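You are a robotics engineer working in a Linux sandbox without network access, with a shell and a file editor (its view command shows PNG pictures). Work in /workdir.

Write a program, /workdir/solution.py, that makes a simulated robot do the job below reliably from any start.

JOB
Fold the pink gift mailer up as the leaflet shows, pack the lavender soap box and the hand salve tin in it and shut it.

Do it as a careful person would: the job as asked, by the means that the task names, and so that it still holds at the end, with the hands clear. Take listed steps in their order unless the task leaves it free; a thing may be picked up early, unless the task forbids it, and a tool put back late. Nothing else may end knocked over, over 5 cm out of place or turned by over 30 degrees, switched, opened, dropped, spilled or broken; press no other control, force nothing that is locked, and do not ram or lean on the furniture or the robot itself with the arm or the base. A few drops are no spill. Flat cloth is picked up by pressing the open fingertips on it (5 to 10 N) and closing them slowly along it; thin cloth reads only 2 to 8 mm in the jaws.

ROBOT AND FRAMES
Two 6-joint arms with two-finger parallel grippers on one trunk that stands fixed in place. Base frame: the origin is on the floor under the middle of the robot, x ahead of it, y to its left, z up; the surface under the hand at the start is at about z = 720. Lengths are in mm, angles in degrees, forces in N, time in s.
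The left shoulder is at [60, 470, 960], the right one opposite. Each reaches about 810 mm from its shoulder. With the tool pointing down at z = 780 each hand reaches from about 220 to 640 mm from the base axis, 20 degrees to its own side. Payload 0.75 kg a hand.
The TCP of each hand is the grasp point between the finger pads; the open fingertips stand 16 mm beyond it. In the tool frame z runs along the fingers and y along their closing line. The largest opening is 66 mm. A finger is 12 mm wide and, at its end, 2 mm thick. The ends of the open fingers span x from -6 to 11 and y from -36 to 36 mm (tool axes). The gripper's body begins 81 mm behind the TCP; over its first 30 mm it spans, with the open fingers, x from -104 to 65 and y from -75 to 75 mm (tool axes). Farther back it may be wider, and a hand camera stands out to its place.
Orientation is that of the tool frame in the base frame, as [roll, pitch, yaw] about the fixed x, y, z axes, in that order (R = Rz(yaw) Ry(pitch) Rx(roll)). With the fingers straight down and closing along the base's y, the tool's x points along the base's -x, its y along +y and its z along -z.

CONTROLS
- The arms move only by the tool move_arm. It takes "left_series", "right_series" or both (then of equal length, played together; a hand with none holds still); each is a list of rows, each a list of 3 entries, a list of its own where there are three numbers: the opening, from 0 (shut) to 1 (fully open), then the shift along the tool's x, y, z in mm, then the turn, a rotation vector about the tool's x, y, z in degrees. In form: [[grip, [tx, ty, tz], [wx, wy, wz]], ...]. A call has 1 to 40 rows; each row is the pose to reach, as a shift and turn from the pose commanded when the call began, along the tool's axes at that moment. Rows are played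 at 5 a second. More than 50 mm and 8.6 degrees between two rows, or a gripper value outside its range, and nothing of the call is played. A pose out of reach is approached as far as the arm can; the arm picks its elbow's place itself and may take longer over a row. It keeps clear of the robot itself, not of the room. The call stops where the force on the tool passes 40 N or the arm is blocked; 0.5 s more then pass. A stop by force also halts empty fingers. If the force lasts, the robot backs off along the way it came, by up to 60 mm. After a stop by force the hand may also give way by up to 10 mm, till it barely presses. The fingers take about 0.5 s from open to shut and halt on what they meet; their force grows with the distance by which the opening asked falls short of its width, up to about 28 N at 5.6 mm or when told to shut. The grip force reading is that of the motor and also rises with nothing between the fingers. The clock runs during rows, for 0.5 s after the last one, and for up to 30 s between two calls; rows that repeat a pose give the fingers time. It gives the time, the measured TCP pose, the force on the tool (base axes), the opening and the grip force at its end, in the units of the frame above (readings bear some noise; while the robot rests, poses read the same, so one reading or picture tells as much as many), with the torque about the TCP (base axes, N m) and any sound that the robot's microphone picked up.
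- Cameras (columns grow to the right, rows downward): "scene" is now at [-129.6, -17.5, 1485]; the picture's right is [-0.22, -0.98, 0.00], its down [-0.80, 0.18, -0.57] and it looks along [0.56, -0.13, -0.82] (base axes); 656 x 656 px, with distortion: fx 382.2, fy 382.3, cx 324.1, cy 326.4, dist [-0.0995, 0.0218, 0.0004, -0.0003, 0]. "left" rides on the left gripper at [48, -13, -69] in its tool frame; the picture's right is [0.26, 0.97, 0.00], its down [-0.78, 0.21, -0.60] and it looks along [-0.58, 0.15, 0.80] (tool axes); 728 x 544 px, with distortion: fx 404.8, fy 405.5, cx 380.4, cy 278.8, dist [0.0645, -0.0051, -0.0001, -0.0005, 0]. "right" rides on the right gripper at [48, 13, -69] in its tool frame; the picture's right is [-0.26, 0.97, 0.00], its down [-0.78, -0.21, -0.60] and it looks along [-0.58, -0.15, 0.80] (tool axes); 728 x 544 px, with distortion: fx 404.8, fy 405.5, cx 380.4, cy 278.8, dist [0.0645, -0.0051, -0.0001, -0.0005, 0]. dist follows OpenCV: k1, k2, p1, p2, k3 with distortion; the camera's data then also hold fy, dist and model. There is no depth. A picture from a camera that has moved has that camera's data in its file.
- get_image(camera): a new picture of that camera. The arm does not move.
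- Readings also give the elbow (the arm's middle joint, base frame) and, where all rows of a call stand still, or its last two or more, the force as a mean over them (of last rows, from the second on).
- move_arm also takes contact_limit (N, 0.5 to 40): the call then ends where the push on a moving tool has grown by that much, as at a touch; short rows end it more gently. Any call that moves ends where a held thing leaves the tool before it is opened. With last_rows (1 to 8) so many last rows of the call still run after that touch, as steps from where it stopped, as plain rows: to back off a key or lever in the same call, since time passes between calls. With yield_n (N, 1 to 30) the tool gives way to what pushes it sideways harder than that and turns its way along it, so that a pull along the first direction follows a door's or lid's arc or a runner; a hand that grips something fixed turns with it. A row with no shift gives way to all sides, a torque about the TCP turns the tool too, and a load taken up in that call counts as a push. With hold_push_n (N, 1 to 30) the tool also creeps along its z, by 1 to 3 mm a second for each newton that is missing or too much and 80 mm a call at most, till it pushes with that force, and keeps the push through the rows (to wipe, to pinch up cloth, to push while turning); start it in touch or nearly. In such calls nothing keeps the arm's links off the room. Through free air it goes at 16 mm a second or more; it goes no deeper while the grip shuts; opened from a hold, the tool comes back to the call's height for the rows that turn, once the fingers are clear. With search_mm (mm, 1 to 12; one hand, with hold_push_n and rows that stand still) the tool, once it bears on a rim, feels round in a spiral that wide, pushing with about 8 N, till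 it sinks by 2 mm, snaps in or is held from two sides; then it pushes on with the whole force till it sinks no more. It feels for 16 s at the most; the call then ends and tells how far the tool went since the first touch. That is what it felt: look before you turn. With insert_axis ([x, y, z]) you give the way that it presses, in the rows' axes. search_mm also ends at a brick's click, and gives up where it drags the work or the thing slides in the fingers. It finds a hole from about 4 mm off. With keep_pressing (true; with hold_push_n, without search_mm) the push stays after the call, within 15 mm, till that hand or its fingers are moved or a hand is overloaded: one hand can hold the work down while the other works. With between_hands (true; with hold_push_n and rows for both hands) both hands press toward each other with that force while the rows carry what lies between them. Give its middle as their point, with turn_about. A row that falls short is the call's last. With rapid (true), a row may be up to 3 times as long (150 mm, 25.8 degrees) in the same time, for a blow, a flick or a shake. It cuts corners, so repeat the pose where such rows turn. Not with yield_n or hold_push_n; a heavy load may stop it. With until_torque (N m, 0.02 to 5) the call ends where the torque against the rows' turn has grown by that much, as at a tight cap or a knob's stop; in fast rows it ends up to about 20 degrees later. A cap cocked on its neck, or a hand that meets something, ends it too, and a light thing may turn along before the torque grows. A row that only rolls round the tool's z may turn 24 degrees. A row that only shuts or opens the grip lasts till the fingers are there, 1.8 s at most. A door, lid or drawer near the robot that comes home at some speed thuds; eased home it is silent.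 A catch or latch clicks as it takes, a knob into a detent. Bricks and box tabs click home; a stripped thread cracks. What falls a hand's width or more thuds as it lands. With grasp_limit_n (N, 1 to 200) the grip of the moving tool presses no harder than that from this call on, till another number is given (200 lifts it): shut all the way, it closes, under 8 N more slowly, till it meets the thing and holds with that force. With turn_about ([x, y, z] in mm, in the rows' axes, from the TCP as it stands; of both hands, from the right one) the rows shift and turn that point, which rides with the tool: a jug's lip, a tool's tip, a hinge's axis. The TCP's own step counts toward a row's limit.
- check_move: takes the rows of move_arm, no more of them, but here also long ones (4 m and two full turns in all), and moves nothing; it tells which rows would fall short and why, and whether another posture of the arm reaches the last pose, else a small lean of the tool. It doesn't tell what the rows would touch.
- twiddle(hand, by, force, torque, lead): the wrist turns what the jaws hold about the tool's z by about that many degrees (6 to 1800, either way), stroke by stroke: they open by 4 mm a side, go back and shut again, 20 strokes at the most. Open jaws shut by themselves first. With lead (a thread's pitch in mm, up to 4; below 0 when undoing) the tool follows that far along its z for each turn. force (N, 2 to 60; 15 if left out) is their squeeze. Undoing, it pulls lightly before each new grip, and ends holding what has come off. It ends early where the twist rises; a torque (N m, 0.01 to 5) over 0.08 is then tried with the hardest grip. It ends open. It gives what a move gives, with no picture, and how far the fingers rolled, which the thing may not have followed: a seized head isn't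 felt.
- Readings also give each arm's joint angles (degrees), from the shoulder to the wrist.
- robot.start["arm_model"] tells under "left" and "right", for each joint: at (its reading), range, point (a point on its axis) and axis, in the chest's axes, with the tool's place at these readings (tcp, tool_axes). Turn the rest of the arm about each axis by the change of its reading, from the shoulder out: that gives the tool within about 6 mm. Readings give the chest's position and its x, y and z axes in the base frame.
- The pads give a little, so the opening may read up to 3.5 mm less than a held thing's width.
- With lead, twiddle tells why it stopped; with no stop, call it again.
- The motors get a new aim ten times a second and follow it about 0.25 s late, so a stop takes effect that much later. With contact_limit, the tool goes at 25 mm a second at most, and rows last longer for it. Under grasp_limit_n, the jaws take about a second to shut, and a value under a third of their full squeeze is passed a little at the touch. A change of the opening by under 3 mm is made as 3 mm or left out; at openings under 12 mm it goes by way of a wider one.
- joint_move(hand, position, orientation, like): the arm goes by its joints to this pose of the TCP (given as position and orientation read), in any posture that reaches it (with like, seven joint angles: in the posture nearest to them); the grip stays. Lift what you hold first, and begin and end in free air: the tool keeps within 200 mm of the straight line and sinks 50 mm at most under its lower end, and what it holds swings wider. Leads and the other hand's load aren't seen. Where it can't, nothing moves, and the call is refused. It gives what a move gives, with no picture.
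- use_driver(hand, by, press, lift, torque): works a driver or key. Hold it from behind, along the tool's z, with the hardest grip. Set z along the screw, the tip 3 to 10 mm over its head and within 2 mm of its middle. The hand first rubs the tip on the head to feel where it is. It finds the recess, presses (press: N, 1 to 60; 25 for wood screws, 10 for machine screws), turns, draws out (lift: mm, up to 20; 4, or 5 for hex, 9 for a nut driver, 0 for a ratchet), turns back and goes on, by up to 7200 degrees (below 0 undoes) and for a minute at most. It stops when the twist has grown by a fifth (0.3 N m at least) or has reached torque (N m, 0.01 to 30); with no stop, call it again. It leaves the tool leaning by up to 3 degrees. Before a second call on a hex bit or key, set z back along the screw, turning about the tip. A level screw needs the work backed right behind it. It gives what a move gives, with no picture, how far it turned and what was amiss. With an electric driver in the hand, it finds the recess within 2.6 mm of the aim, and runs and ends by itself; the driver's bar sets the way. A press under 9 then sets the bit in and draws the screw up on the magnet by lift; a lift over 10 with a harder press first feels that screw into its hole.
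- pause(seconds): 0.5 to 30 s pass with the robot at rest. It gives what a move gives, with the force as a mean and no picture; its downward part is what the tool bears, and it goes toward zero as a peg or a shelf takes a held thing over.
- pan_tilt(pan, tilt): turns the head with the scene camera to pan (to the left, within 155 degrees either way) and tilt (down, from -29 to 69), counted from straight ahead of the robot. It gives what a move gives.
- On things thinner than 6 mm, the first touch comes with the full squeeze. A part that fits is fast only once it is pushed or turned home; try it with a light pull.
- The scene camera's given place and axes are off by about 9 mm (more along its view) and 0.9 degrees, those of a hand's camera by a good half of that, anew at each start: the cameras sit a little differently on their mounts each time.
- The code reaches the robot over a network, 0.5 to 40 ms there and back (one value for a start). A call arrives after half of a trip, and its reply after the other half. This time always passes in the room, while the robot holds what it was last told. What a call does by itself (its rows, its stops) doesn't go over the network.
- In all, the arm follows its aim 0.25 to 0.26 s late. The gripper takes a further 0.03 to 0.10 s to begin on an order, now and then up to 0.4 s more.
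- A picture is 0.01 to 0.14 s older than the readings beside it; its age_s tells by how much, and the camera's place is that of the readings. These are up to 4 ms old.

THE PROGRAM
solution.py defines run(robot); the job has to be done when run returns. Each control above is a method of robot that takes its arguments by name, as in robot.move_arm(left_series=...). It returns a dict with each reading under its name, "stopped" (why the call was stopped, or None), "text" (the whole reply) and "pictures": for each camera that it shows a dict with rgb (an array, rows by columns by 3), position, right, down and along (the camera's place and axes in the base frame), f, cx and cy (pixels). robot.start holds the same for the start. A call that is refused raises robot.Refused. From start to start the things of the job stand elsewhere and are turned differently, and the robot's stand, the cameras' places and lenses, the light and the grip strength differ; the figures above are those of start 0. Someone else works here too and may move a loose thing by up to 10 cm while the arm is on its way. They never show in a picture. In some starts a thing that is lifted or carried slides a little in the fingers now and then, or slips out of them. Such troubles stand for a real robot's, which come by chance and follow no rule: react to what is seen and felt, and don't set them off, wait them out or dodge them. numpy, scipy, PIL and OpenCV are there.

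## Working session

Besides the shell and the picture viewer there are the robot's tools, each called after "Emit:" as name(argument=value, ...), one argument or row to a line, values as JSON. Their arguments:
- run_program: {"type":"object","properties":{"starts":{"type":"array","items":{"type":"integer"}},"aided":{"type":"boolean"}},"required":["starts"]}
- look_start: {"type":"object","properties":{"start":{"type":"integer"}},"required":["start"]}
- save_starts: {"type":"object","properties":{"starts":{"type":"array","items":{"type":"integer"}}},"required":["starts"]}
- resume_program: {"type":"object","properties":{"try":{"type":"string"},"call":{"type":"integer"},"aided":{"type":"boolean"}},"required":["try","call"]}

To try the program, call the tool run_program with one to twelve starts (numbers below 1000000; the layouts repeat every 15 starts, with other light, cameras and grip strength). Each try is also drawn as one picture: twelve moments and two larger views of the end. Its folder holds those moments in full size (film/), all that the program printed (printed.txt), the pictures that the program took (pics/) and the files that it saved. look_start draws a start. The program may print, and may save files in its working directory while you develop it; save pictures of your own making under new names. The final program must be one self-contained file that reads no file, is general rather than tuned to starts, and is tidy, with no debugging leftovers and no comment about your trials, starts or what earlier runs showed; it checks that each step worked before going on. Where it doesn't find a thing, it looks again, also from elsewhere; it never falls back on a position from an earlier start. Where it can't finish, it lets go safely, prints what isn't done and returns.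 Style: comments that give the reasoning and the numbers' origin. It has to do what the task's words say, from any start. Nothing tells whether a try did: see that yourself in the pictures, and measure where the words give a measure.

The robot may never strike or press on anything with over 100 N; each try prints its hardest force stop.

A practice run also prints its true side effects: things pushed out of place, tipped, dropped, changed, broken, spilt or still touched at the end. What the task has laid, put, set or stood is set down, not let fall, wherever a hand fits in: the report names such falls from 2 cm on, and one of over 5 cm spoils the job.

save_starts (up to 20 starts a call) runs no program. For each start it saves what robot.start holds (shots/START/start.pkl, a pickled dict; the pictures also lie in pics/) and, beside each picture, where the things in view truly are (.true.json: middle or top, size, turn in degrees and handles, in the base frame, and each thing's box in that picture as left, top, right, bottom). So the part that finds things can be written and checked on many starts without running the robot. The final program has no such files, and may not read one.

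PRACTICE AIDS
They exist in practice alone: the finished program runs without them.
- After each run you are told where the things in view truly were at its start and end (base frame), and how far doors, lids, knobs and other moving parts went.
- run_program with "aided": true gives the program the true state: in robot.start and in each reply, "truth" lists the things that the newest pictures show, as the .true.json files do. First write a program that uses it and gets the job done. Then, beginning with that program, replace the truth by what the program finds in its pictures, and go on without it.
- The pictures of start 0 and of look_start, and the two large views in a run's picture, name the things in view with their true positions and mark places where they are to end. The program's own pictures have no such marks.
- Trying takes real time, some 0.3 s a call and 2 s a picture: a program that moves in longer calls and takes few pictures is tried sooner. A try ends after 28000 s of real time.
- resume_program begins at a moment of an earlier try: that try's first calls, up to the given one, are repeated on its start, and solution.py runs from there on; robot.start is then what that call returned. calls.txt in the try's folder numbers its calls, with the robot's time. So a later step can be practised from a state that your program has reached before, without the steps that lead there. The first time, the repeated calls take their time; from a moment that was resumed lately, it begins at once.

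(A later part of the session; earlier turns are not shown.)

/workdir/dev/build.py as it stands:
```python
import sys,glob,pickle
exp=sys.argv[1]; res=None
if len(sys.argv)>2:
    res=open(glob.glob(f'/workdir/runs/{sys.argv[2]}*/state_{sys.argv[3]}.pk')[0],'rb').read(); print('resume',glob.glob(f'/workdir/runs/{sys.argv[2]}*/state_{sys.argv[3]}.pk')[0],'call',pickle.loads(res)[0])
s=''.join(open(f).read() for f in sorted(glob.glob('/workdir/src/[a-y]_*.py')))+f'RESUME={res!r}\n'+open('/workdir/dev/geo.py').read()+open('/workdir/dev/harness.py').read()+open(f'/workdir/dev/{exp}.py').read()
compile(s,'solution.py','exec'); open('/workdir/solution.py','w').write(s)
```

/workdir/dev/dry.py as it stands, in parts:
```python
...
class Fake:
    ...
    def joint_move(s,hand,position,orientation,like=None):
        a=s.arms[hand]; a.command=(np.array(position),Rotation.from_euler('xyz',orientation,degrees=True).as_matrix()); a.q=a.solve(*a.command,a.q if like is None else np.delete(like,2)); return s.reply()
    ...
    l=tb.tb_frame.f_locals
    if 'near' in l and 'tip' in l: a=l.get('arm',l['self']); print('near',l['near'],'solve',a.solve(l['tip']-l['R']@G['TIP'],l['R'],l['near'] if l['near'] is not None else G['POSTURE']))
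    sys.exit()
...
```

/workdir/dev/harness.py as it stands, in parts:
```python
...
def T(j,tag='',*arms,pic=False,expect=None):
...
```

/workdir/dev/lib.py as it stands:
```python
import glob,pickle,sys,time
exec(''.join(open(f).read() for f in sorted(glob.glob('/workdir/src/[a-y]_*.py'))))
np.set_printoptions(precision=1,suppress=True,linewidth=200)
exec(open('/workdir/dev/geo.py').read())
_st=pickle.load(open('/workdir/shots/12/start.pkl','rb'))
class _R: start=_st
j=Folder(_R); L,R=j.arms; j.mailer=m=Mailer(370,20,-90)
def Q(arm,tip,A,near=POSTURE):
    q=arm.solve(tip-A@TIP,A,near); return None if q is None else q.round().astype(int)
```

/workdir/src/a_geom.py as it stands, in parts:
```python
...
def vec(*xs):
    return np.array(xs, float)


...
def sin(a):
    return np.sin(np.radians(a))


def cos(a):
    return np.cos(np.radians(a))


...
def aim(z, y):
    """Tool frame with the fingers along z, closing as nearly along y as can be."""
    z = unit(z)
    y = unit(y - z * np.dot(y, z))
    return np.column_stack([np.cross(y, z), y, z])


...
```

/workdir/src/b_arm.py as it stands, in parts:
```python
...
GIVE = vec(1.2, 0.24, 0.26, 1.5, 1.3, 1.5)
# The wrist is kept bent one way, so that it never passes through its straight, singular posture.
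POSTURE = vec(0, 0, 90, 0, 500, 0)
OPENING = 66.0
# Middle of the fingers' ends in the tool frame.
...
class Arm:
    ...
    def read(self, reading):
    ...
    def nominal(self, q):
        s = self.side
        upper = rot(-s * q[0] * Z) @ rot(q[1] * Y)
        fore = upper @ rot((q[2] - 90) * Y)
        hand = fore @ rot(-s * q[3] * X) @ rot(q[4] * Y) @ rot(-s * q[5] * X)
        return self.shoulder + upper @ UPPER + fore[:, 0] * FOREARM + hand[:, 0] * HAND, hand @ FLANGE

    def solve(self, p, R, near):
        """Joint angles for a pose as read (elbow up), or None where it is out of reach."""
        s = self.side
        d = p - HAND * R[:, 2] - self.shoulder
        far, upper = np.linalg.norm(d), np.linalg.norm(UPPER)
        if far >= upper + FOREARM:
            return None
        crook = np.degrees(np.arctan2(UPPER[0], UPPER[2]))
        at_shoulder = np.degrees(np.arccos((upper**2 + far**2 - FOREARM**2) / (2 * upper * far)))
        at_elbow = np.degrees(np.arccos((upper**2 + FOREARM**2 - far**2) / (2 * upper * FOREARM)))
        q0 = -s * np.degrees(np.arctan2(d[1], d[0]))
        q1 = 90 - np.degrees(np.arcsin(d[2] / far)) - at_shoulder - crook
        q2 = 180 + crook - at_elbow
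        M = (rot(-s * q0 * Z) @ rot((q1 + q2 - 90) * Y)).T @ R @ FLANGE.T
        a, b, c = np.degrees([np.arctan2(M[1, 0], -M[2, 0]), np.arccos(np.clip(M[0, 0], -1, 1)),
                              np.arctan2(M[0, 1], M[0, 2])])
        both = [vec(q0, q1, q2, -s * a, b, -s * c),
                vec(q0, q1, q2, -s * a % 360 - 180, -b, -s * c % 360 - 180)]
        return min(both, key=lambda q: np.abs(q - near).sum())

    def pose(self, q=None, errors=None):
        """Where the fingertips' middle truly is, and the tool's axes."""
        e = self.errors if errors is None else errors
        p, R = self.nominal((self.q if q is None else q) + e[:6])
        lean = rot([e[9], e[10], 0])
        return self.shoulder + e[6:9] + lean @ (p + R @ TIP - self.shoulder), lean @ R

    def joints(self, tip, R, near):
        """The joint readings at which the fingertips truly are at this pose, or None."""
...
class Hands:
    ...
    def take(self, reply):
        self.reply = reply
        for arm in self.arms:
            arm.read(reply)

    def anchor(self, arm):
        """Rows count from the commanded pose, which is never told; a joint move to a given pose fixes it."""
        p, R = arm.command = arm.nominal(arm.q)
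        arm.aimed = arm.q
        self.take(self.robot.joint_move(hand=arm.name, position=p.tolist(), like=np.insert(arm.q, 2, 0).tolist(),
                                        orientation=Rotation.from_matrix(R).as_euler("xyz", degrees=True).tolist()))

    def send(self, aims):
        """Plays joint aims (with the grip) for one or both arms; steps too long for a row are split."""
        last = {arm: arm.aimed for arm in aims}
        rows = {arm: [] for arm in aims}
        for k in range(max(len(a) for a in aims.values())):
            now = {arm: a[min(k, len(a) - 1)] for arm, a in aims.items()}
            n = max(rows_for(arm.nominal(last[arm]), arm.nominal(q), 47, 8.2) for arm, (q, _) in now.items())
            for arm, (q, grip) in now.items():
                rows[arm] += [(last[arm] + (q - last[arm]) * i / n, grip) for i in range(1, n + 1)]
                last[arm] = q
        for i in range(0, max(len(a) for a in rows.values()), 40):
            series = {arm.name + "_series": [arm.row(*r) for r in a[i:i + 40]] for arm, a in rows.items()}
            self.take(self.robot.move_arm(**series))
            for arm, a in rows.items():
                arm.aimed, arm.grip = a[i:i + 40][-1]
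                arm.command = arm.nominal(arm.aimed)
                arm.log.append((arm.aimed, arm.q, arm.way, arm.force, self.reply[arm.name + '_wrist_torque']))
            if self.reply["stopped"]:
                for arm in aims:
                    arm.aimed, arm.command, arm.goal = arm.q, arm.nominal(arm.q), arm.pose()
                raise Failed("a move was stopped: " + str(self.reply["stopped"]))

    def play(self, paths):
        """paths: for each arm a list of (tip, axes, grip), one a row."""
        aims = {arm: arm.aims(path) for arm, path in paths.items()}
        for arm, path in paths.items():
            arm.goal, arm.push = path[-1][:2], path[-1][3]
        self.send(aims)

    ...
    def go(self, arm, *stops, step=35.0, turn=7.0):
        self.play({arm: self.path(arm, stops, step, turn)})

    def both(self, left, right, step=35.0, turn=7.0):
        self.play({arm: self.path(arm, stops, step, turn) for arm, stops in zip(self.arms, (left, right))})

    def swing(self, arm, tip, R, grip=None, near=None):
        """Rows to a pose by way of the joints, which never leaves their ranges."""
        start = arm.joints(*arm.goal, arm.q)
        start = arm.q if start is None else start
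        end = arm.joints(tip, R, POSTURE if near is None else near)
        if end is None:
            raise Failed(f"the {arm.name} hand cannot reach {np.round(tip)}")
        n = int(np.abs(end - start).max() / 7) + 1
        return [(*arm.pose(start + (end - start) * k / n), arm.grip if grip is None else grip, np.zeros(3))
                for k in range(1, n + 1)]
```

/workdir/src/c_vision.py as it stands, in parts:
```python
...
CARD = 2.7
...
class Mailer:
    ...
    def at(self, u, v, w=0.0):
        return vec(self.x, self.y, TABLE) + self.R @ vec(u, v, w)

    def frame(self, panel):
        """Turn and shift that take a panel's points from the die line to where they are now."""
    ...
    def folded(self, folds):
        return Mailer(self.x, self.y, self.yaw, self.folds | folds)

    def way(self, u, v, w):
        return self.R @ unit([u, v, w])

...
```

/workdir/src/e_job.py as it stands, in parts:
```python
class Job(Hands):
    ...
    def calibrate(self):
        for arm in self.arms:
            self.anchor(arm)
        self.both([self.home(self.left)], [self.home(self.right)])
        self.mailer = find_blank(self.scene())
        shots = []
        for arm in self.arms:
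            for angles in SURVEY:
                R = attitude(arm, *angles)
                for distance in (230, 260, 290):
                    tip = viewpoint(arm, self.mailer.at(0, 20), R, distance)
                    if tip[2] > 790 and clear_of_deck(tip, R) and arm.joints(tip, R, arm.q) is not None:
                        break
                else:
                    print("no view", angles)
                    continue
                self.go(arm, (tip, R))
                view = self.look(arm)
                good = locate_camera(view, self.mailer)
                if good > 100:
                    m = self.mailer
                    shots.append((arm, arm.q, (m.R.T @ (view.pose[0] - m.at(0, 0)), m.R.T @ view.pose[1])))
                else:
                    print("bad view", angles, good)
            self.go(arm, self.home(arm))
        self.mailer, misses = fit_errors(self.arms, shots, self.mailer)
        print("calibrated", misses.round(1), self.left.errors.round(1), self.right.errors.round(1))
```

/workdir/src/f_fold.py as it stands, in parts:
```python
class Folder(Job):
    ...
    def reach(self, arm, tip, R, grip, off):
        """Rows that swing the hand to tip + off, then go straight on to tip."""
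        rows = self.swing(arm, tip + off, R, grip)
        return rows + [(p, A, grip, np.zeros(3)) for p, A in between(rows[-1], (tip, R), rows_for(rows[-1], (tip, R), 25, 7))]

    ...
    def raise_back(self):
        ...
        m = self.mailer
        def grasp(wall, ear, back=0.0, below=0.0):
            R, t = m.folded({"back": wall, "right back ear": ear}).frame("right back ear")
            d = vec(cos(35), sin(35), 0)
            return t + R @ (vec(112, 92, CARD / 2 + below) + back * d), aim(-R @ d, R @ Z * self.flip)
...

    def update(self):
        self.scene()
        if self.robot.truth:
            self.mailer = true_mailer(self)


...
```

```bash
cd /workdir && python3 - <<'E'
s=open('src/b_arm.py').read()
s=s.replace("        return min(both, key=lambda q: np.abs(q - near).sum())","        if np.isscalar(near):\n            return both[int(near < 0)]\n        return min(both, key=lambda q: np.abs(q - near).sum())")
s=s.replace('"""Joint angles for a pose as read (elbow up), or None where it is out of reach."""','''"""Joint angles for a pose as read (elbow up), or None where it is out of reach.

        near: joint angles to keep close to, or the sign that the wrist's bend shall have."""''')
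s=s.replace("# The wrist is kept bent one way, so that it never passes through its straight, singular posture.\nPOSTURE = vec(0, 0, 90, 0, 500, 0)\n","")
s=s.replace("def swing(self, arm, tip, R, grip=None, near=None):","def swing(self, arm, tip, R, grip=None):")
s=s.replace("end = arm.joints(tip, R, POSTURE if near is None else near)","end = arm.joints(tip, R, np.sign(start[4]))")
i=s.index("    def anchor(self, arm):"); k=s.index("    def send(self, aims):")
s=s[:i]+'''    def set_joints(self, arm, q):
        """Joint move: it can bend the wrist the other way, and it fixes the commanded pose, which is never told."""
        p, R = arm.nominal(q)
        self.take(self.robot.joint_move(hand=arm.name, position=p.tolist(), like=np.insert(q, 2, 0).tolist(),
                                        orientation=Rotation.from_matrix(R).as_euler("xyz", degrees=True).tolist()))
        arm.aimed, arm.command, arm.goal = q, (p, R), arm.pose(q)

'''+s[k:]
open('src/b_arm.py','w').write(s)
s=open('src/e_job.py').read()
s=s.replace("self.anchor(arm)","self.set_joints(arm, arm.q)")
open('src/e_job.py','w').write(s)
s=open('src/f_fold.py').read()
i=s.index("        def grasp(wall"); k=s.index("    def update(self)")
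s=s[:i]+'''        def grasp(wall, ear, under=0.0, back=0.0):
            R, t = m.folded({"back": wall, "right back ear": ear}).frame("right back ear")
            d = vec(cos(30), sin(30), 0)
            return t + R @ (vec(112, 90, CARD / 2 + under) + back * d), aim(-R @ d, R @ Z)
        R = grasp(12, 50)[1]
        lower = -np.sign(R[2, 1]) * R[:, 1] * 0.5 * OPENING / 2
        low = m.at(112, 90, 5)
        start = low + 50 * m.way(cos(30), sin(30), 0) - lower
        self.go(arm, (arm.goal[0] + vec(0, -120, 120),))
        self.set_joints(arm, arm.joints(start + vec(-30, -90, 140), R, -1))
        self.play({arm: self.reach(arm, start, R, 0.5, 50 * Z)})
        T(self, "before", arm, pic=True)
        self.go(arm, (low - lower,), step=8)
        T(self, "under", arm, pic=True)
        self.go(arm, (*grasp(4, 50, 8)[:1], None, 0.3), (*grasp(12, 50), 0.0), (None, None, 0.0), step=4)
        T(self, "pinched", arm, pic=True, expect={"right back ear": 50, "back": 12})
        ear = lambda a: np.interp(a, (12, 100), (50, 0))
        for walls in ((20, 30), (40, 50, 60), (70, 80, 90), (100, 110, 120, 127)):
            self.go(arm, *[grasp(a, ear(a)) for a in walls], step=6)
            T(self, f"rolled {walls[-1]}", arm, other, pic=True, expect={"back": walls[-1], "right back ear": ear(walls[-1])})
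        self.go(arm, *[grasp(a, 10) for a in (110, 100, 90, 80, 70, 64)], step=10)
        self.go(arm, (None, None, 0.5), grasp(64, 10, 0, 60))
        T(self, "released", arm, other, pic=True, expect={"back": 62})

'''+s[k:]
open('src/f_fold.py','w').write(s)
E
sed -i 's/near=POSTURE/near=1/' dev/lib.py; sed -i "s/G\['POSTURE'\]/1/" dev/dry.py
python3 dev/build.py e9 020 cal; python3 dev/dry.py
```

```text
resume /workdir/runs/020_start5/state_cal.pk call 33
drag 295.0000000000001 24.999999999999915 -90.0 [0. 0. 0.] [0. 0. 0.]
[37] dragged: | l q [ 35 14 129 40 35 -3] | r q [ 36 30 105 38 63 3]
MARK sq call 38 t 8.200000000000001
[44] at edge: | r q [ 47 41 93 16 35 -149] f+/right back ear:-1 f+/table:0
[45] lifted: | r q [ 47 40 93 15 37 -148]
[46] top: | r q [ 49 38 87 12 44 -142]
[47] pried: | r q [ 48 36 88 12 45 -142] | l q [ 51 39 109 91 18 -129] f+/floor:-0 f-/floor:-0
[54] before: | r q [ 30 50 83 -133 -61 162]
[55] under: | r q [ 35 51 83 -131 -58 166] f-/right back ear:1
[56] pinched: | r q [ 35 49 85 -131 -58 166] f+/right back ear:-1 f-/right back ear:-1
[57] rolled 30: | r q [ 36 42 101 -113 -44 133] f+/right back ear:-1 f-/right back ear:-1 | l q [ 33 27 136 87 25 -145] f+/left inner:-0 f-/left inner:-0
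[58] rolled 60: | r q [ 37 39 115 -74 -41 65] f+/right back ear:-1 f-/right back ear:-1 | l q [ 33 27 136 87 25 -145] f+/left inner:-0 f-/left inner:-0
[59] rolled 90: | r q [ 37 41 120 -61 -49 18] f+/right back ear:-1 f-/right back ear:-1 | l q [ 33 27 136 87 25 -145] f+/left inner:-0 f-/left inner:-0
  DRY body low right [337. -87. 747.] 721.0
  DRY body low right [336. -87. 746.] 716.0
[60] rolled 127: | r q [ 44 44 129 -31 -61 -39] f+/right back ear:-1 f-/right back ear:-1 rail/right inner:-2 rail/table:-2 | l q [ 33 27 136 87 25 -145] f+/left inner:-0 f-/left inner:-0
  DRY body low right [337. -87. 747.] 721.0
  DRY body low right [338. -87. 748.] 722.0
  DRY body low right [340. -87. 749.] 723.0
[62] released: | r q [ 25 37 117 -90 -55 61] | l q [ 33 27 136 87 25 -145] f+/left inner:-0 f-/left inner:-0
MARK b1 call 62 t 53.60000000000001
dry ok, time 54
```

```bash
cd /workdir && ls && wc -l src/*.py dev/*.py && cat src/a_geom.py src/b_arm.py
```

```text
dev
pics
runs
shots
solution.py
src
start0
   50 src/a_geom.py
  243 src/b_arm.py
  222 src/c_vision.py
   57 src/d_calib.py
   39 src/e_job.py
  117 src/f_fold.py
   53 dev/base.py
    6 dev/build.py
  111 dev/bundle.py
   22 dev/calfit.py
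   53 dev/dry.py
   25 dev/e1.py
   12 dev/e2.py
   19 dev/e3.py
   20 dev/e4.py
    2 dev/e5.py
   20 dev/e6.py
   13 dev/e7.py
   25 dev/e8.py
    3 dev/e9.py
   31 dev/errmodel.py
   51 dev/geo.py
   64 dev/harness.py
   28 dev/kin.py
    9 dev/lib.py
   15 dev/mont.py
    8 dev/t1.py
   15 dev/vis0.py
 1333 total
import cv2
import numpy as np
from scipy.ndimage import map_coordinates
from scipy.optimize import least_squares
from scipy.spatial.transform import Rotation

# ---------------------------------------------------------------- geometry

X, Y, Z = np.eye(3)


def vec(*xs):
    return np.array(xs, float)


def unit(v):
    return np.asarray(v, float) / np.linalg.norm(v)


def sin(a):
    return np.sin(np.radians(a))


def cos(a):
    return np.cos(np.radians(a))


def rot(v):
    """Rotation matrix of a rotation vector in degrees."""
    return cv2.Rodrigues(np.radians(np.asarray(v, float)))[0]


def rotvec(R):
    return Rotation.from_matrix(R).as_rotvec(degrees=True)


def aim(z, y):
    """Tool frame with the fingers along z, closing as nearly along y as can be."""
    z = unit(z)
    y = unit(y - z * np.dot(y, z))
    return np.column_stack([np.cross(y, z), y, z])


DOWN = aim(-Z, Y)


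class Failed(Exception):
    """A step of the job could not be done."""


# ---------------------------------------------------------------- the arms

# Link lengths and joint ranges are those of robot.start["arm_model"].
UPPER = vec(60, 0, 300)
FOREARM = 300.0
HAND = 199.8
RANGE = np.array([[-175, 175], [-104, 70], [2, 178], [-175, 175], [-105, 126], [-175, 175]], float)
FLANGE = np.array([[0, 0, 1], [0, 1, 0], [-1, 0, 0]], float)
# Friction leaves each joint this far (degrees) behind its aim, whichever way it last moved: so much
# when it bears nothing, and so much more for each N m.
BAND = vec(0.27, 0.1, 0.09, 0.22, 0.13, 0.42)
BAND_LOADED = vec(0, 0.097, 0.155, 0.15, 0.18, 0)
# Degrees by which each joint sags for each N m of the arm's own weight.
SAG = vec(0, 0.165, 0.155, 0.6, 0.6, 0)
# Degrees by which each joint gives for each N m that a push on the fingers puts on it.
GIVE = vec(1.2, 0.24, 0.26, 1.5, 1.3, 1.5)
OPENING = 66.0
# Middle of the fingers' ends in the tool frame.
TIP = vec(2.5, 0, 16)


class Arm:
    """Kinematics of one arm, with the errors of its readings that calibration finds."""

    def __init__(self, name, reading):
        self.name = name
        self.side = 1.0 if name == "left" else -1.0
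        self.shoulder = vec(60, 470 * self.side, 960)
        # Errors: joint zeros (6), shift (3) and lean (2) of the stand, shift and turn of the camera (6).
        self.errors = np.zeros(17)
        self.grip = 1.0
        self.way = np.zeros(6)
        self.push = np.zeros(3)
        self.log = []
        self.read(reading)
        self.command = self.nominal(self.q)
        self.goal = self.pose()
        picture = reading["pictures"][name]
        p, R = self.command
        self.mount = R.T @ (picture["position"] - p), R.T @ axes_of(picture)

    def read(self, reading):
        # The pose is given more finely than the joint angles, so they are worked back from it.
        near = np.array(reading[self.name + "_joint angles"], float)[[0, 1, 3, 4, 5, 6]]
        R = Rotation.from_euler("xyz", reading[self.name + "_orientation"], degrees=True).as_matrix()
        q = self.solve(np.array(reading[self.name + "_position"], float), R, near)
        self.q = near if q is None else q
        self.width = reading[self.name + "_gripper_width"]
        self.force = np.array(reading[self.name + "_wrist_force"], float)

    def nominal(self, q):
        s = self.side
        upper = rot(-s * q[0] * Z) @ rot(q[1] * Y)
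        fore = upper @ rot((q[2] - 90) * Y)
        hand = fore @ rot(-s * q[3] * X) @ rot(q[4] * Y) @ rot(-s * q[5] * X)
        return self.shoulder + upper @ UPPER + fore[:, 0] * FOREARM + hand[:, 0] * HAND, hand @ FLANGE

    def solve(self, p, R, near):
        """Joint angles for a pose as read (elbow up), or None where it is out of reach.

        near: joint angles to keep close to, or the sign that the wrist's bend shall have."""
        s = self.side
        d = p - HAND * R[:, 2] - self.shoulder
        far, upper = np.linalg.norm(d), np.linalg.norm(UPPER)
        if far >= upper + FOREARM:
            return None
        crook = np.degrees(np.arctan2(UPPER[0], UPPER[2]))
        at_shoulder = np.degrees(np.arccos((upper**2 + far**2 - FOREARM**2) / (2 * upper * far)))
        at_elbow = np.degrees(np.arccos((upper**2 + FOREARM**2 - far**2) / (2 * upper * FOREARM)))
        q0 = -s * np.degrees(np.arctan2(d[1], d[0]))
        q1 = 90 - np.degrees(np.arcsin(d[2] / far)) - at_shoulder - crook
        q2 = 180 + crook - at_elbow
        M = (rot(-s * q0 * Z) @ rot((q1 + q2 - 90) * Y)).T @ R @ FLANGE.T
        a, b, c = np.degrees([np.arctan2(M[1, 0], -M[2, 0]), np.arccos(np.clip(M[0, 0], -1, 1)),
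                              np.arctan2(M[0, 1], M[0, 2])])
        both = [vec(q0, q1, q2, -s * a, b, -s * c),
                vec(q0, q1, q2, -s * a % 360 - 180, -b, -s * c % 360 - 180)]
        if np.isscalar(near):
            return both[int(near < 0)]
        return min(both, key=lambda q: np.abs(q - near).sum())

    def pose(self, q=None, errors=None):
        """Where the fingertips' middle truly is, and the tool's axes."""
        e = self.errors if errors is None else errors
        p, R = self.nominal((self.q if q is None else q) + e[:6])
        lean = rot([e[9], e[10], 0])
        return self.shoulder + e[6:9] + lean @ (p + R @ TIP - self.shoulder), lean @ R

    def joints(self, tip, R, near):
        """The joint readings at which the fingertips truly are at this pose, or None."""
        e = self.errors
        back = rot([e[9], e[10], 0]).T
        q = self.solve(self.shoulder + back @ (tip - R @ TIP - self.shoulder - e[6:9]), back @ R, near)
        if q is None:
            return None
        q = q - e[:6]
        # An elbow under 20 degrees is all but stretched, and the friction offset could put it out of reach.
        inside = (q > RANGE[:, 0] + 1.5).all() and (q < RANGE[:, 1] - 1.5).all() and q[2] > 20
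        return q if inside else None

    def camera(self, q=None, errors=None):
        e = self.errors if errors is None else errors
        tip, R = self.pose(q, e)
        return tip + R @ (self.mount[0] + e[11:14] - TIP), R @ rot(e[14:17]) @ self.mount[1]

    def torques(self, q, push):
        """Torques on the joints (N m): from the arm's weight, and from a force that pushes the fingertips."""
        s = self.side
        upper = rot(-s * q[0] * Z) @ rot(q[1] * Y)
        fore = upper @ rot((q[2] - 90) * Y)
        p, R = self.nominal(q)
        elbow, wrist = self.shoulder + upper @ UPPER, p - HAND * R[:, 2]
        pivots = np.array([self.shoulder, self.shoulder, elbow, wrist, wrist, wrist])
        axes = np.array([-s * Z, upper[:, 1], upper[:, 1], -s * fore[:, 0], (fore @ rot(-s * q[3] * X))[:, 1],
                         -s * R[:, 2]])

        def of(force, at, joints):
            return 1e-3 * (np.cross(at - pivots, force) * axes).sum(1) * (np.arange(6) < joints)

        # Masses of the maker's links: upper arm, forearm, wrist and gripper.
        weight = (of(-7.75 * Z, 0.3 * self.shoulder + 0.7 * elbow, 2) + of(-7.16 * Z, 0.37 * elbow + 0.63 * wrist, 3)
                  + of(-1.13 * Z, wrist + 45 * R[:, 2], 5) + of(-5.89 * Z, p + R @ vec(-12, 0, -100), 6))
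        return weight, of(push, p + R @ TIP, 6)

    def lead(self, q, force):
        """How far the aim must lie from q for the arm to come to rest at q, pressing with this force."""
        weight, push = self.torques(q, -force)
        return self.way * (BAND + BAND_LOADED * np.abs(weight + push)) - SAG * weight - GIVE * push

    def row(self, q, grip):
        p0, R0 = self.command
        p, R = self.nominal(q)
        return [float(np.clip(grip, 0, 1)), (R0.T @ (p - p0)).tolist(), rotvec(R0.T @ R).tolist()]

    def aims(self, path):
        """Joint aims for a path of true poses, each led by the friction band."""
        near = self.joints(*self.goal, self.q)
        near = self.q if near is None else near
        out = []
        for tip, R, grip, force in path:
            q = self.joints(tip, R, near)
            if q is None:
                raise Failed(f"the {self.name} hand cannot reach {np.round(tip)}")
            # The lead changes sides over 0.25 degrees of travel, so that a joint that stands is left alone.
            self.way = np.clip(self.way + (q - near) / 0.125, -1, 1)
            out.append((q + self.lead(q, force), grip))
            near = q
        return out


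def between(a, b, n):
    """n poses on the straight way from pose a to pose b, b being the last."""
    turn = rotvec(a[1].T @ b[1])
    return [(a[0] + (b[0] - a[0]) * k / n, a[1] @ rot(turn * k / n)) for k in range(1, n + 1)]


def rows_for(a, b, step, turn):
    return max(1, int(np.ceil(max(np.linalg.norm(b[0] - a[0]) / step,
                                  np.linalg.norm(rotvec(a[1].T @ b[1])) / turn))))


class Hands:
    """Moves both arms along paths of true fingertip poses."""

    def __init__(self, robot):
        self.robot = robot
        self.left, self.right = self.arms = Arm("left", robot.start), Arm("right", robot.start)
        self.reply = robot.start

    def take(self, reply):
        self.reply = reply
        for arm in self.arms:
            arm.read(reply)

    def set_joints(self, arm, q):
        """Joint move: it can bend the wrist the other way, and it fixes the commanded pose, which is never told."""
        p, R = arm.nominal(q)
        self.take(self.robot.joint_move(hand=arm.name, position=p.tolist(), like=np.insert(q, 2, 0).tolist(),
                                        orientation=Rotation.from_matrix(R).as_euler("xyz", degrees=True).tolist()))
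        arm.aimed, arm.command, arm.goal = q, (p, R), arm.pose(q)

    def send(self, aims):
        """Plays joint aims (with the grip) for one or both arms; steps too long for a row are split."""
        last = {arm: arm.aimed for arm in aims}
        rows = {arm: [] for arm in aims}
        for k in range(max(len(a) for a in aims.values())):
            now = {arm: a[min(k, len(a) - 1)] for arm, a in aims.items()}
            n = max(rows_for(arm.nominal(last[arm]), arm.nominal(q), 47, 8.2) for arm, (q, _) in now.items())
            for arm, (q, grip) in now.items():
                rows[arm] += [(last[arm] + (q - last[arm]) * i / n, grip) for i in range(1, n + 1)]
                last[arm] = q
        for i in range(0, max(len(a) for a in rows.values()), 40):
            series = {arm.name + "_series": [arm.row(*r) for r in a[i:i + 40]] for arm, a in rows.items()}
            self.take(self.robot.move_arm(**series))
            for arm, a in rows.items():
                arm.aimed, arm.grip = a[i:i + 40][-1]
                arm.command = arm.nominal(arm.aimed)
                arm.log.append((arm.aimed, arm.q, arm.way, arm.force, self.reply[arm.name + '_wrist_torque']))
            if self.reply["stopped"]:
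                for arm in aims:
                    arm.aimed, arm.command, arm.goal = arm.q, arm.nominal(arm.q), arm.pose()
                raise Failed("a move was stopped: " + str(self.reply["stopped"]))

    def play(self, paths):
        """paths: for each arm a list of (tip, axes, grip), one a row."""
        aims = {arm: arm.aims(path) for arm, path in paths.items()}
        for arm, path in paths.items():
            arm.goal, arm.push = path[-1][:2], path[-1][3]
        self.send(aims)

    def path(self, arm, stops, step=35.0, turn=7.0):
        """Rows through stops (tip, axes, grip, force to press with); None keeps what went before."""
        out, pose, grip, push = [], arm.goal, arm.grip, arm.push
        for stop in stops:
            tip, R, g, f = (tuple(stop) + (None,) * 3)[:4]
            to = (pose[0] if tip is None else np.asarray(tip, float), pose[1] if R is None else R)
            f = push if f is None else f * np.ones(3)
            n = max(rows_for(pose, to, step, turn), int(np.linalg.norm(f - push) / 5))
            if g is not None and abs(g - grip) > 0.05:
                n = max(n, 3)
            grip = grip if g is None else g
            out += [(p, A, grip, push + (f - push) * (k + 1) / n) for k, (p, A) in enumerate(between(pose, to, n))]
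            pose, push = to, f
        return out

    def go(self, arm, *stops, step=35.0, turn=7.0):
        self.play({arm: self.path(arm, stops, step, turn)})

    def both(self, left, right, step=35.0, turn=7.0):
        self.play({arm: self.path(arm, stops, step, turn) for arm, stops in zip(self.arms, (left, right))})

    def swing(self, arm, tip, R, grip=None):
        """Rows to a pose by way of the joints, which never leaves their ranges."""
        start = arm.joints(*arm.goal, arm.q)
        start = arm.q if start is None else start
        end = arm.joints(tip, R, np.sign(start[4]))
        if end is None:
            raise Failed(f"the {arm.name} hand cannot reach {np.round(tip)}")
        n = int(np.abs(end - start).max() / 7) + 1
        return [(*arm.pose(start + (end - start) * k / n), arm.grip if grip is None else grip, np.zeros(3))
                for k in range(1, n + 1)]
```

```bash
cd /workdir && cat src/c_vision.py
```

```text
# ---------------------------------------------------------------- pictures


def axes_of(picture):
    u, _, vt = np.linalg.svd(np.column_stack([picture["right"], picture["down"], picture["along"]]))
    return u @ vt


class View:
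    """A picture with its camera's pose and the colour maps that the fits use."""

    def __init__(self, picture, pose=None):
        self.rgb = np.asarray(picture["rgb"])
        self.f = vec(picture["f"], picture.get("fy", picture["f"]))
        self.c = vec(picture["cx"], picture["cy"])
        self.dist = np.array(picture.get("dist", np.zeros(5)), float)
        self.pose = pose or (np.array(picture["position"], float), axes_of(picture))
        smooth = cv2.GaussianBlur(self.rgb.astype(np.float32), (0, 0), 0.8)
        r, g, b = np.moveaxis(smooth, -1, 0)
        # The card has about as much blue as green; wood and bamboo have far less.
        self.blue = b
        self.pink = ((b > 0.9 * g) & (r > 1.15 * g) & (r > 110)).astype(np.uint8)
        # Wide dark areas are the robot; the card's dark cut edges are too thin to count.
        dark = cv2.morphologyEx((smooth.max(-1) < 85).astype(np.uint8), cv2.MORPH_OPEN, np.ones((11, 11)))
        self.hidden = cv2.dilate(dark, np.ones((11, 11)))
        self.hidden[:4] = self.hidden[-4:] = self.hidden[:, :4] = self.hidden[:, -4:] = 1

    def project(self, points, pose=None):
        C, R = pose or self.pose
        P = (points - C) @ R
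        xy = P[..., :2] / np.maximum(P[..., 2:], 1e-3)
        x, y = xy[..., 0], xy[..., 1]
        k1, k2, p1, p2 = self.dist[:4]
        r = np.minimum(x * x + y * y, 3.0)
        k = 1 + k1 * r + k2 * r * r
        bent = np.stack([x * k + 2 * p1 * x * y + p2 * (r + 2 * x * x),
                         y * k + 2 * p2 * x * y + p1 * (r + 2 * y * y)], -1)
        return bent * self.f + self.c

    def on_plane(self, pixels, z):
        K = np.array([[self.f[0], 0, self.c[0]], [0, self.f[1], self.c[1]], [0, 0, 1]])
        xy = cv2.undistortPoints(np.asarray(pixels, float).reshape(-1, 1, 2), K, self.dist).reshape(-1, 2)
        C, R = self.pose
        rays = np.column_stack([xy, np.ones(len(xy))]) @ R.T
        return C + rays * ((z - C[2]) / rays[:, 2:])

    def sample(self, image, pixels, order=0, outside=0):
        return map_coordinates(image, [pixels[..., 1], pixels[..., 0]], order=order, cval=outside)

    def find_edges(self, points, along, outward, reach):
        """For points on the card's outline: where the pink ends, within reach pixels across the edge."""
        at = self.project(points)
        t = self.project(points + 0.5 * along) - at
        n = np.stack([t[:, 1], -t[:, 0]], 1) / (np.linalg.norm(t, axis=1, keepdims=True) + 1e-9)
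        n *= np.sign(((self.project(points + 0.5 * outward) - at) * n).sum(1, keepdims=True))
        s = np.arange(-reach - 3, reach + 3.01, 0.5)
        line = at[:, None] + n[:, None] * s[:, None]
        blue, hidden = self.sample(self.blue, line, 1), self.sample(self.hidden, line, outside=1)
        drop = np.zeros_like(blue)
        drop[:, 6:-6] = (blue[:, 4:-8] - blue[:, 8:-4]) * self.sample(self.pink, line)[:, :-12]
        drop[hidden > 0] = 0
        i, j = np.arange(len(at)), np.clip((drop * np.exp(-0.5 * (s / reach) ** 2)).argmax(1), 1, len(s) - 2)
        before, peak, after = drop[i, j - 1], drop[i, j], drop[i, j + 1]
        finer = np.clip(0.5 * (before - after) / (before - 2 * peak + after - 1e-6), -1, 1)
        seen = (hidden[:, len(s) // 2] == 0) & ((points - self.pose[0]) @ self.pose[1][:, 2] > 20)
        return seen, seen & (peak > 22), at + n * (s[j] + 0.5 * finer)[:, None], n


# ---------------------------------------------------------------- the mailer

TABLE = 720.0
CARD = 2.7
# The die line in the mailer's own frame (mm): origin in the middle of the floor, u to the right,
# v toward the lid. Each panel: parent, a point on its crease, the crease's axis, and its outline,
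# anticlockwise. Panels of the left side are mirror images of those of the right.
EAR = [(89.75, 62.3), (141, 62.3), (144.8, 66.4), (144.9, 104), (119.7, 118), (89.75, 120)]
HALF = {
    "back ear": ("back", (89.75, 0), -Y, EAR),
    "front ear": ("front", (89.75, 0), -Y, [(u, -v) for u, v in EAR[::-1]]),
    "outer": ("floor", (93.2, 0), -Y, [(93.2, -60.4), (156.3, -60.4), (156.3, 60.4), (93.2, 60.4)]),
    "top": ("outer", (156.3, 0), -Y, [(156.3, -56.6), (163.1, -56.3), (163.1, 56.3), (156.3, 56.6)]),
    "inner": ("top", (163.1, 0), -Y, [(163.1, -56.3), (224.1, -53.4), (224.1, 53.4), (163.1, 56.3)]),
    "wing": ("lid", (81.7, 0), -Y, [(81.7, 124), (96.1, 127.8), (108, 135.8), (117.9, 146.1), (127.3, 158.8),
                                    (136, 173.3), (136.1, 211.4), (81.7, 230.6)]),
}
PANELS = {
    "floor": (None, (0, 0), X, [(-93.2, -59.1), (93.2, -59.1), (93.2, 59.1), (-93.2, 59.1)]),
    "front": ("floor", (0, -59.1), -X, [(-89.75, -121.9), (-11, -121.9), (-7.5, -114), (0, -111), (7.5, -114),
                                        (11, -121.9), (89.75, -121.9), (89.75, -59.1), (-89.75, -59.1)]),
    "back": ("floor", (0, 59.1), X, [(-89.75, 59.1), (89.75, 59.1), (89.75, 122.1), (-89.75, 122.1)]),
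    "lid": ("back", (0, 122.1), X, [(-81.7, 122.1), (81.7, 122.1), (81.7, 236.6), (-81.7, 236.6)]),
    "tuck": ("lid", (0, 236.6), X, [(-77.5, 236.6), (77.5, 236.6), (77.5, 276.5), (71.4, 287.6), (60.1, 293.8),
                                    (-60.1, 293.8), (-71.4, 287.6), (-77.5, 276.5)]),
}
for _side, _s in (("right", 1), ("left", -1)):
    for _name, (_parent, _at, _axis, _outline) in HALF.items():
        PANELS[f"{_side} {_name}"] = (f"{_side} {_parent}" if _parent in HALF else _parent, (_s * _at[0], 0),
                                      _s * _axis, [(_s * u, v) for u, v in _outline[::_s]])
SLOTS = [[(a * 86.65 + du, b * 31 + dv) for du, dv in ((-2.15, -12.3), (-2.15, 12.3), (2.15, 12.3), (2.15, -12.3))]
         for a in (1, -1) for b in (1, -1)]


def inside_blank(points):
    return np.array([any(cv2.pointPolygonTest(np.float32(p[3]), (float(u), float(v)), False) >= 0
                         for p in PANELS.values()) for u, v in points])


def cut_edges(spacing=3.5):
    """Points along the blank's cut edges: panel, place, direction along the edge and out of the card."""
    out = []
    for name, outline in [(n, p[3]) for n, p in PANELS.items()] + [("floor", s) for s in SLOTS]:
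        for a, b in zip(outline, outline[1:] + outline[:1]):
            a, d = vec(*a, 0), vec(*b, 0) - vec(*a, 0)
            count = int(np.linalg.norm(d) / spacing)
            normal = np.cross(unit(d), Z)
            for k in range(count):
                p = a + d * (k + 1) / (count + 1)
                on_tab = abs(p[0]) > 224 and 17 < abs(p[1]) < 45
                if not on_tab and (outline in SLOTS or not inside_blank([(p + normal)[:2]])[0]):
                    out.append((name, p, unit(d), normal))
    return [np.array(column) for column in zip(*out)]


EDGE_PANEL, EDGE_AT, EDGE_ALONG, EDGE_OUT = cut_edges()


class Mailer:
    """Where the mailer lies and how far each crease is folded (degrees)."""

    def __init__(self, x, y, yaw, folds=None):
        self.x, self.y, self.yaw = x, y, yaw
        self.folds = dict.fromkeys(list(PANELS)[1:], 0.0) | (folds or {})
        self.R = rot(yaw * Z)

    def at(self, u, v, w=0.0):
        return vec(self.x, self.y, TABLE) + self.R @ vec(u, v, w)

    def frame(self, panel):
        """Turn and shift that take a panel's points from the die line to where they are now."""
        parent, (u, v), axis, _ = PANELS[panel]
        if parent is None:
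            return self.R, self.at(0, 0)
        R, t = self.frame(parent)
        turn, pivot = rot(self.folds[panel] * axis), vec(u, v, CARD / 2)
        return R @ turn, t + R @ (pivot - turn @ pivot)

    def on(self, panel, u, v, w=0.0):
        R, t = self.frame(panel)
        return t + R @ vec(u, v, w)

    def folded(self, folds):
        return Mailer(self.x, self.y, self.yaw, self.folds | folds)

    def way(self, u, v, w):
        return self.R @ unit([u, v, w])

    def flat_edges(self):
        return (EDGE_AT + CARD * Z) @ self.R.T + self.at(0, 0), EDGE_ALONG @ self.R.T, EDGE_OUT @ self.R.T


def outline_score(view, points, outward, margin):
    """How well pink lies inside these edge points and not outside them."""
    score = 0
    for sign in (1, -1):
        pixels = view.project(points - sign * margin * outward)
        score = score + sign * ((view.sample(view.pink, pixels) - 0.5)
                                * (1 - view.sample(view.hidden, pixels, outside=1))).sum(-1)
    return score


def search_flat(view, around, shifts, turns, margin):
    """The best of a grid of places for the flat blank."""
    grid = np.array([(dx, dy, 0) for dx in shifts for dy in shifts], float)
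    best = -np.inf, None
    for turn in turns:
        points, _, outward = Mailer(around.x, around.y, around.yaw + turn).flat_edges()
        scores = outline_score(view, points[::4] + grid[:, None], outward[::4], margin)
        k = scores.argmax()
        if scores[k] > best[0]:
            best = scores[k], Mailer(around.x + grid[k, 0], around.y + grid[k, 1], around.yaw + turn)
    return best[1]


def fit_camera(view, mailer, reaches):
    """Moves the view's camera till the flat blank's outline fits; gives the count of edge points that agree."""
    points, along, outward = mailer.flat_edges()
    for reach in reaches:
        seen, found, edge, n = view.find_edges(points, along, outward, reach)
        if found.sum() < 40:
            return 0
        C, R = view.pose

        def misses(x):
            pixels = view.project(points[found], (C + x[:3], rot(x[3:]) @ R))
            return np.r_[((pixels - edge[found]) * n[found]).sum(1), 0.02 * x[:3], 0.1 * x[3:]]

        fit = least_squares(misses, np.zeros(6), loss="cauchy", f_scale=reach / 4)
        view.pose = C + fit.x[:3], rot(fit.x[3:]) @ R
    good = (np.abs(fit.fun[:-6]) < 0.7).sum()
    return good if good > 0.6 * seen.sum() else 0


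def locate_camera(view, mailer, span=40):
    """The camera's true pose from a picture of the flat blank, starting from the pose that it has."""
    seeming = search_flat(view, mailer, np.arange(-span, span + 1, span / 8), np.linspace(-1, 1, 7) * span / 6, 4)
    turn = mailer.R @ seeming.R.T
    view.pose = mailer.at(0, 0) + turn @ (view.pose[0] - seeming.at(0, 0)), turn @ view.pose[1]
    return fit_camera(view, mailer, (14, 12, 10, 8, 5, 3, 3))


def find_blank(view):
    """Rough place of the flat blank anywhere in a picture."""
    rows, columns = np.nonzero(cv2.morphologyEx(view.pink, cv2.MORPH_OPEN, np.ones((7, 7))))
    spots = view.on_plane(np.column_stack([columns, rows])[::20], TABLE + CARD) if len(rows) else np.zeros((0, 3))
    spots = spots[np.linalg.norm(spots[:, :2], axis=1) < 800]
    if len(spots) < 100:
        return None
    mailer = Mailer(*np.median(spots[:, :2], axis=0), 0.0)
    mailer = search_flat(view, mailer, np.arange(-135, 136, 9), np.arange(-180, 180, 5), 9)
    return search_flat(view, mailer, np.arange(-12, 13, 3), np.arange(-5, 5.1, 1), 5)
```

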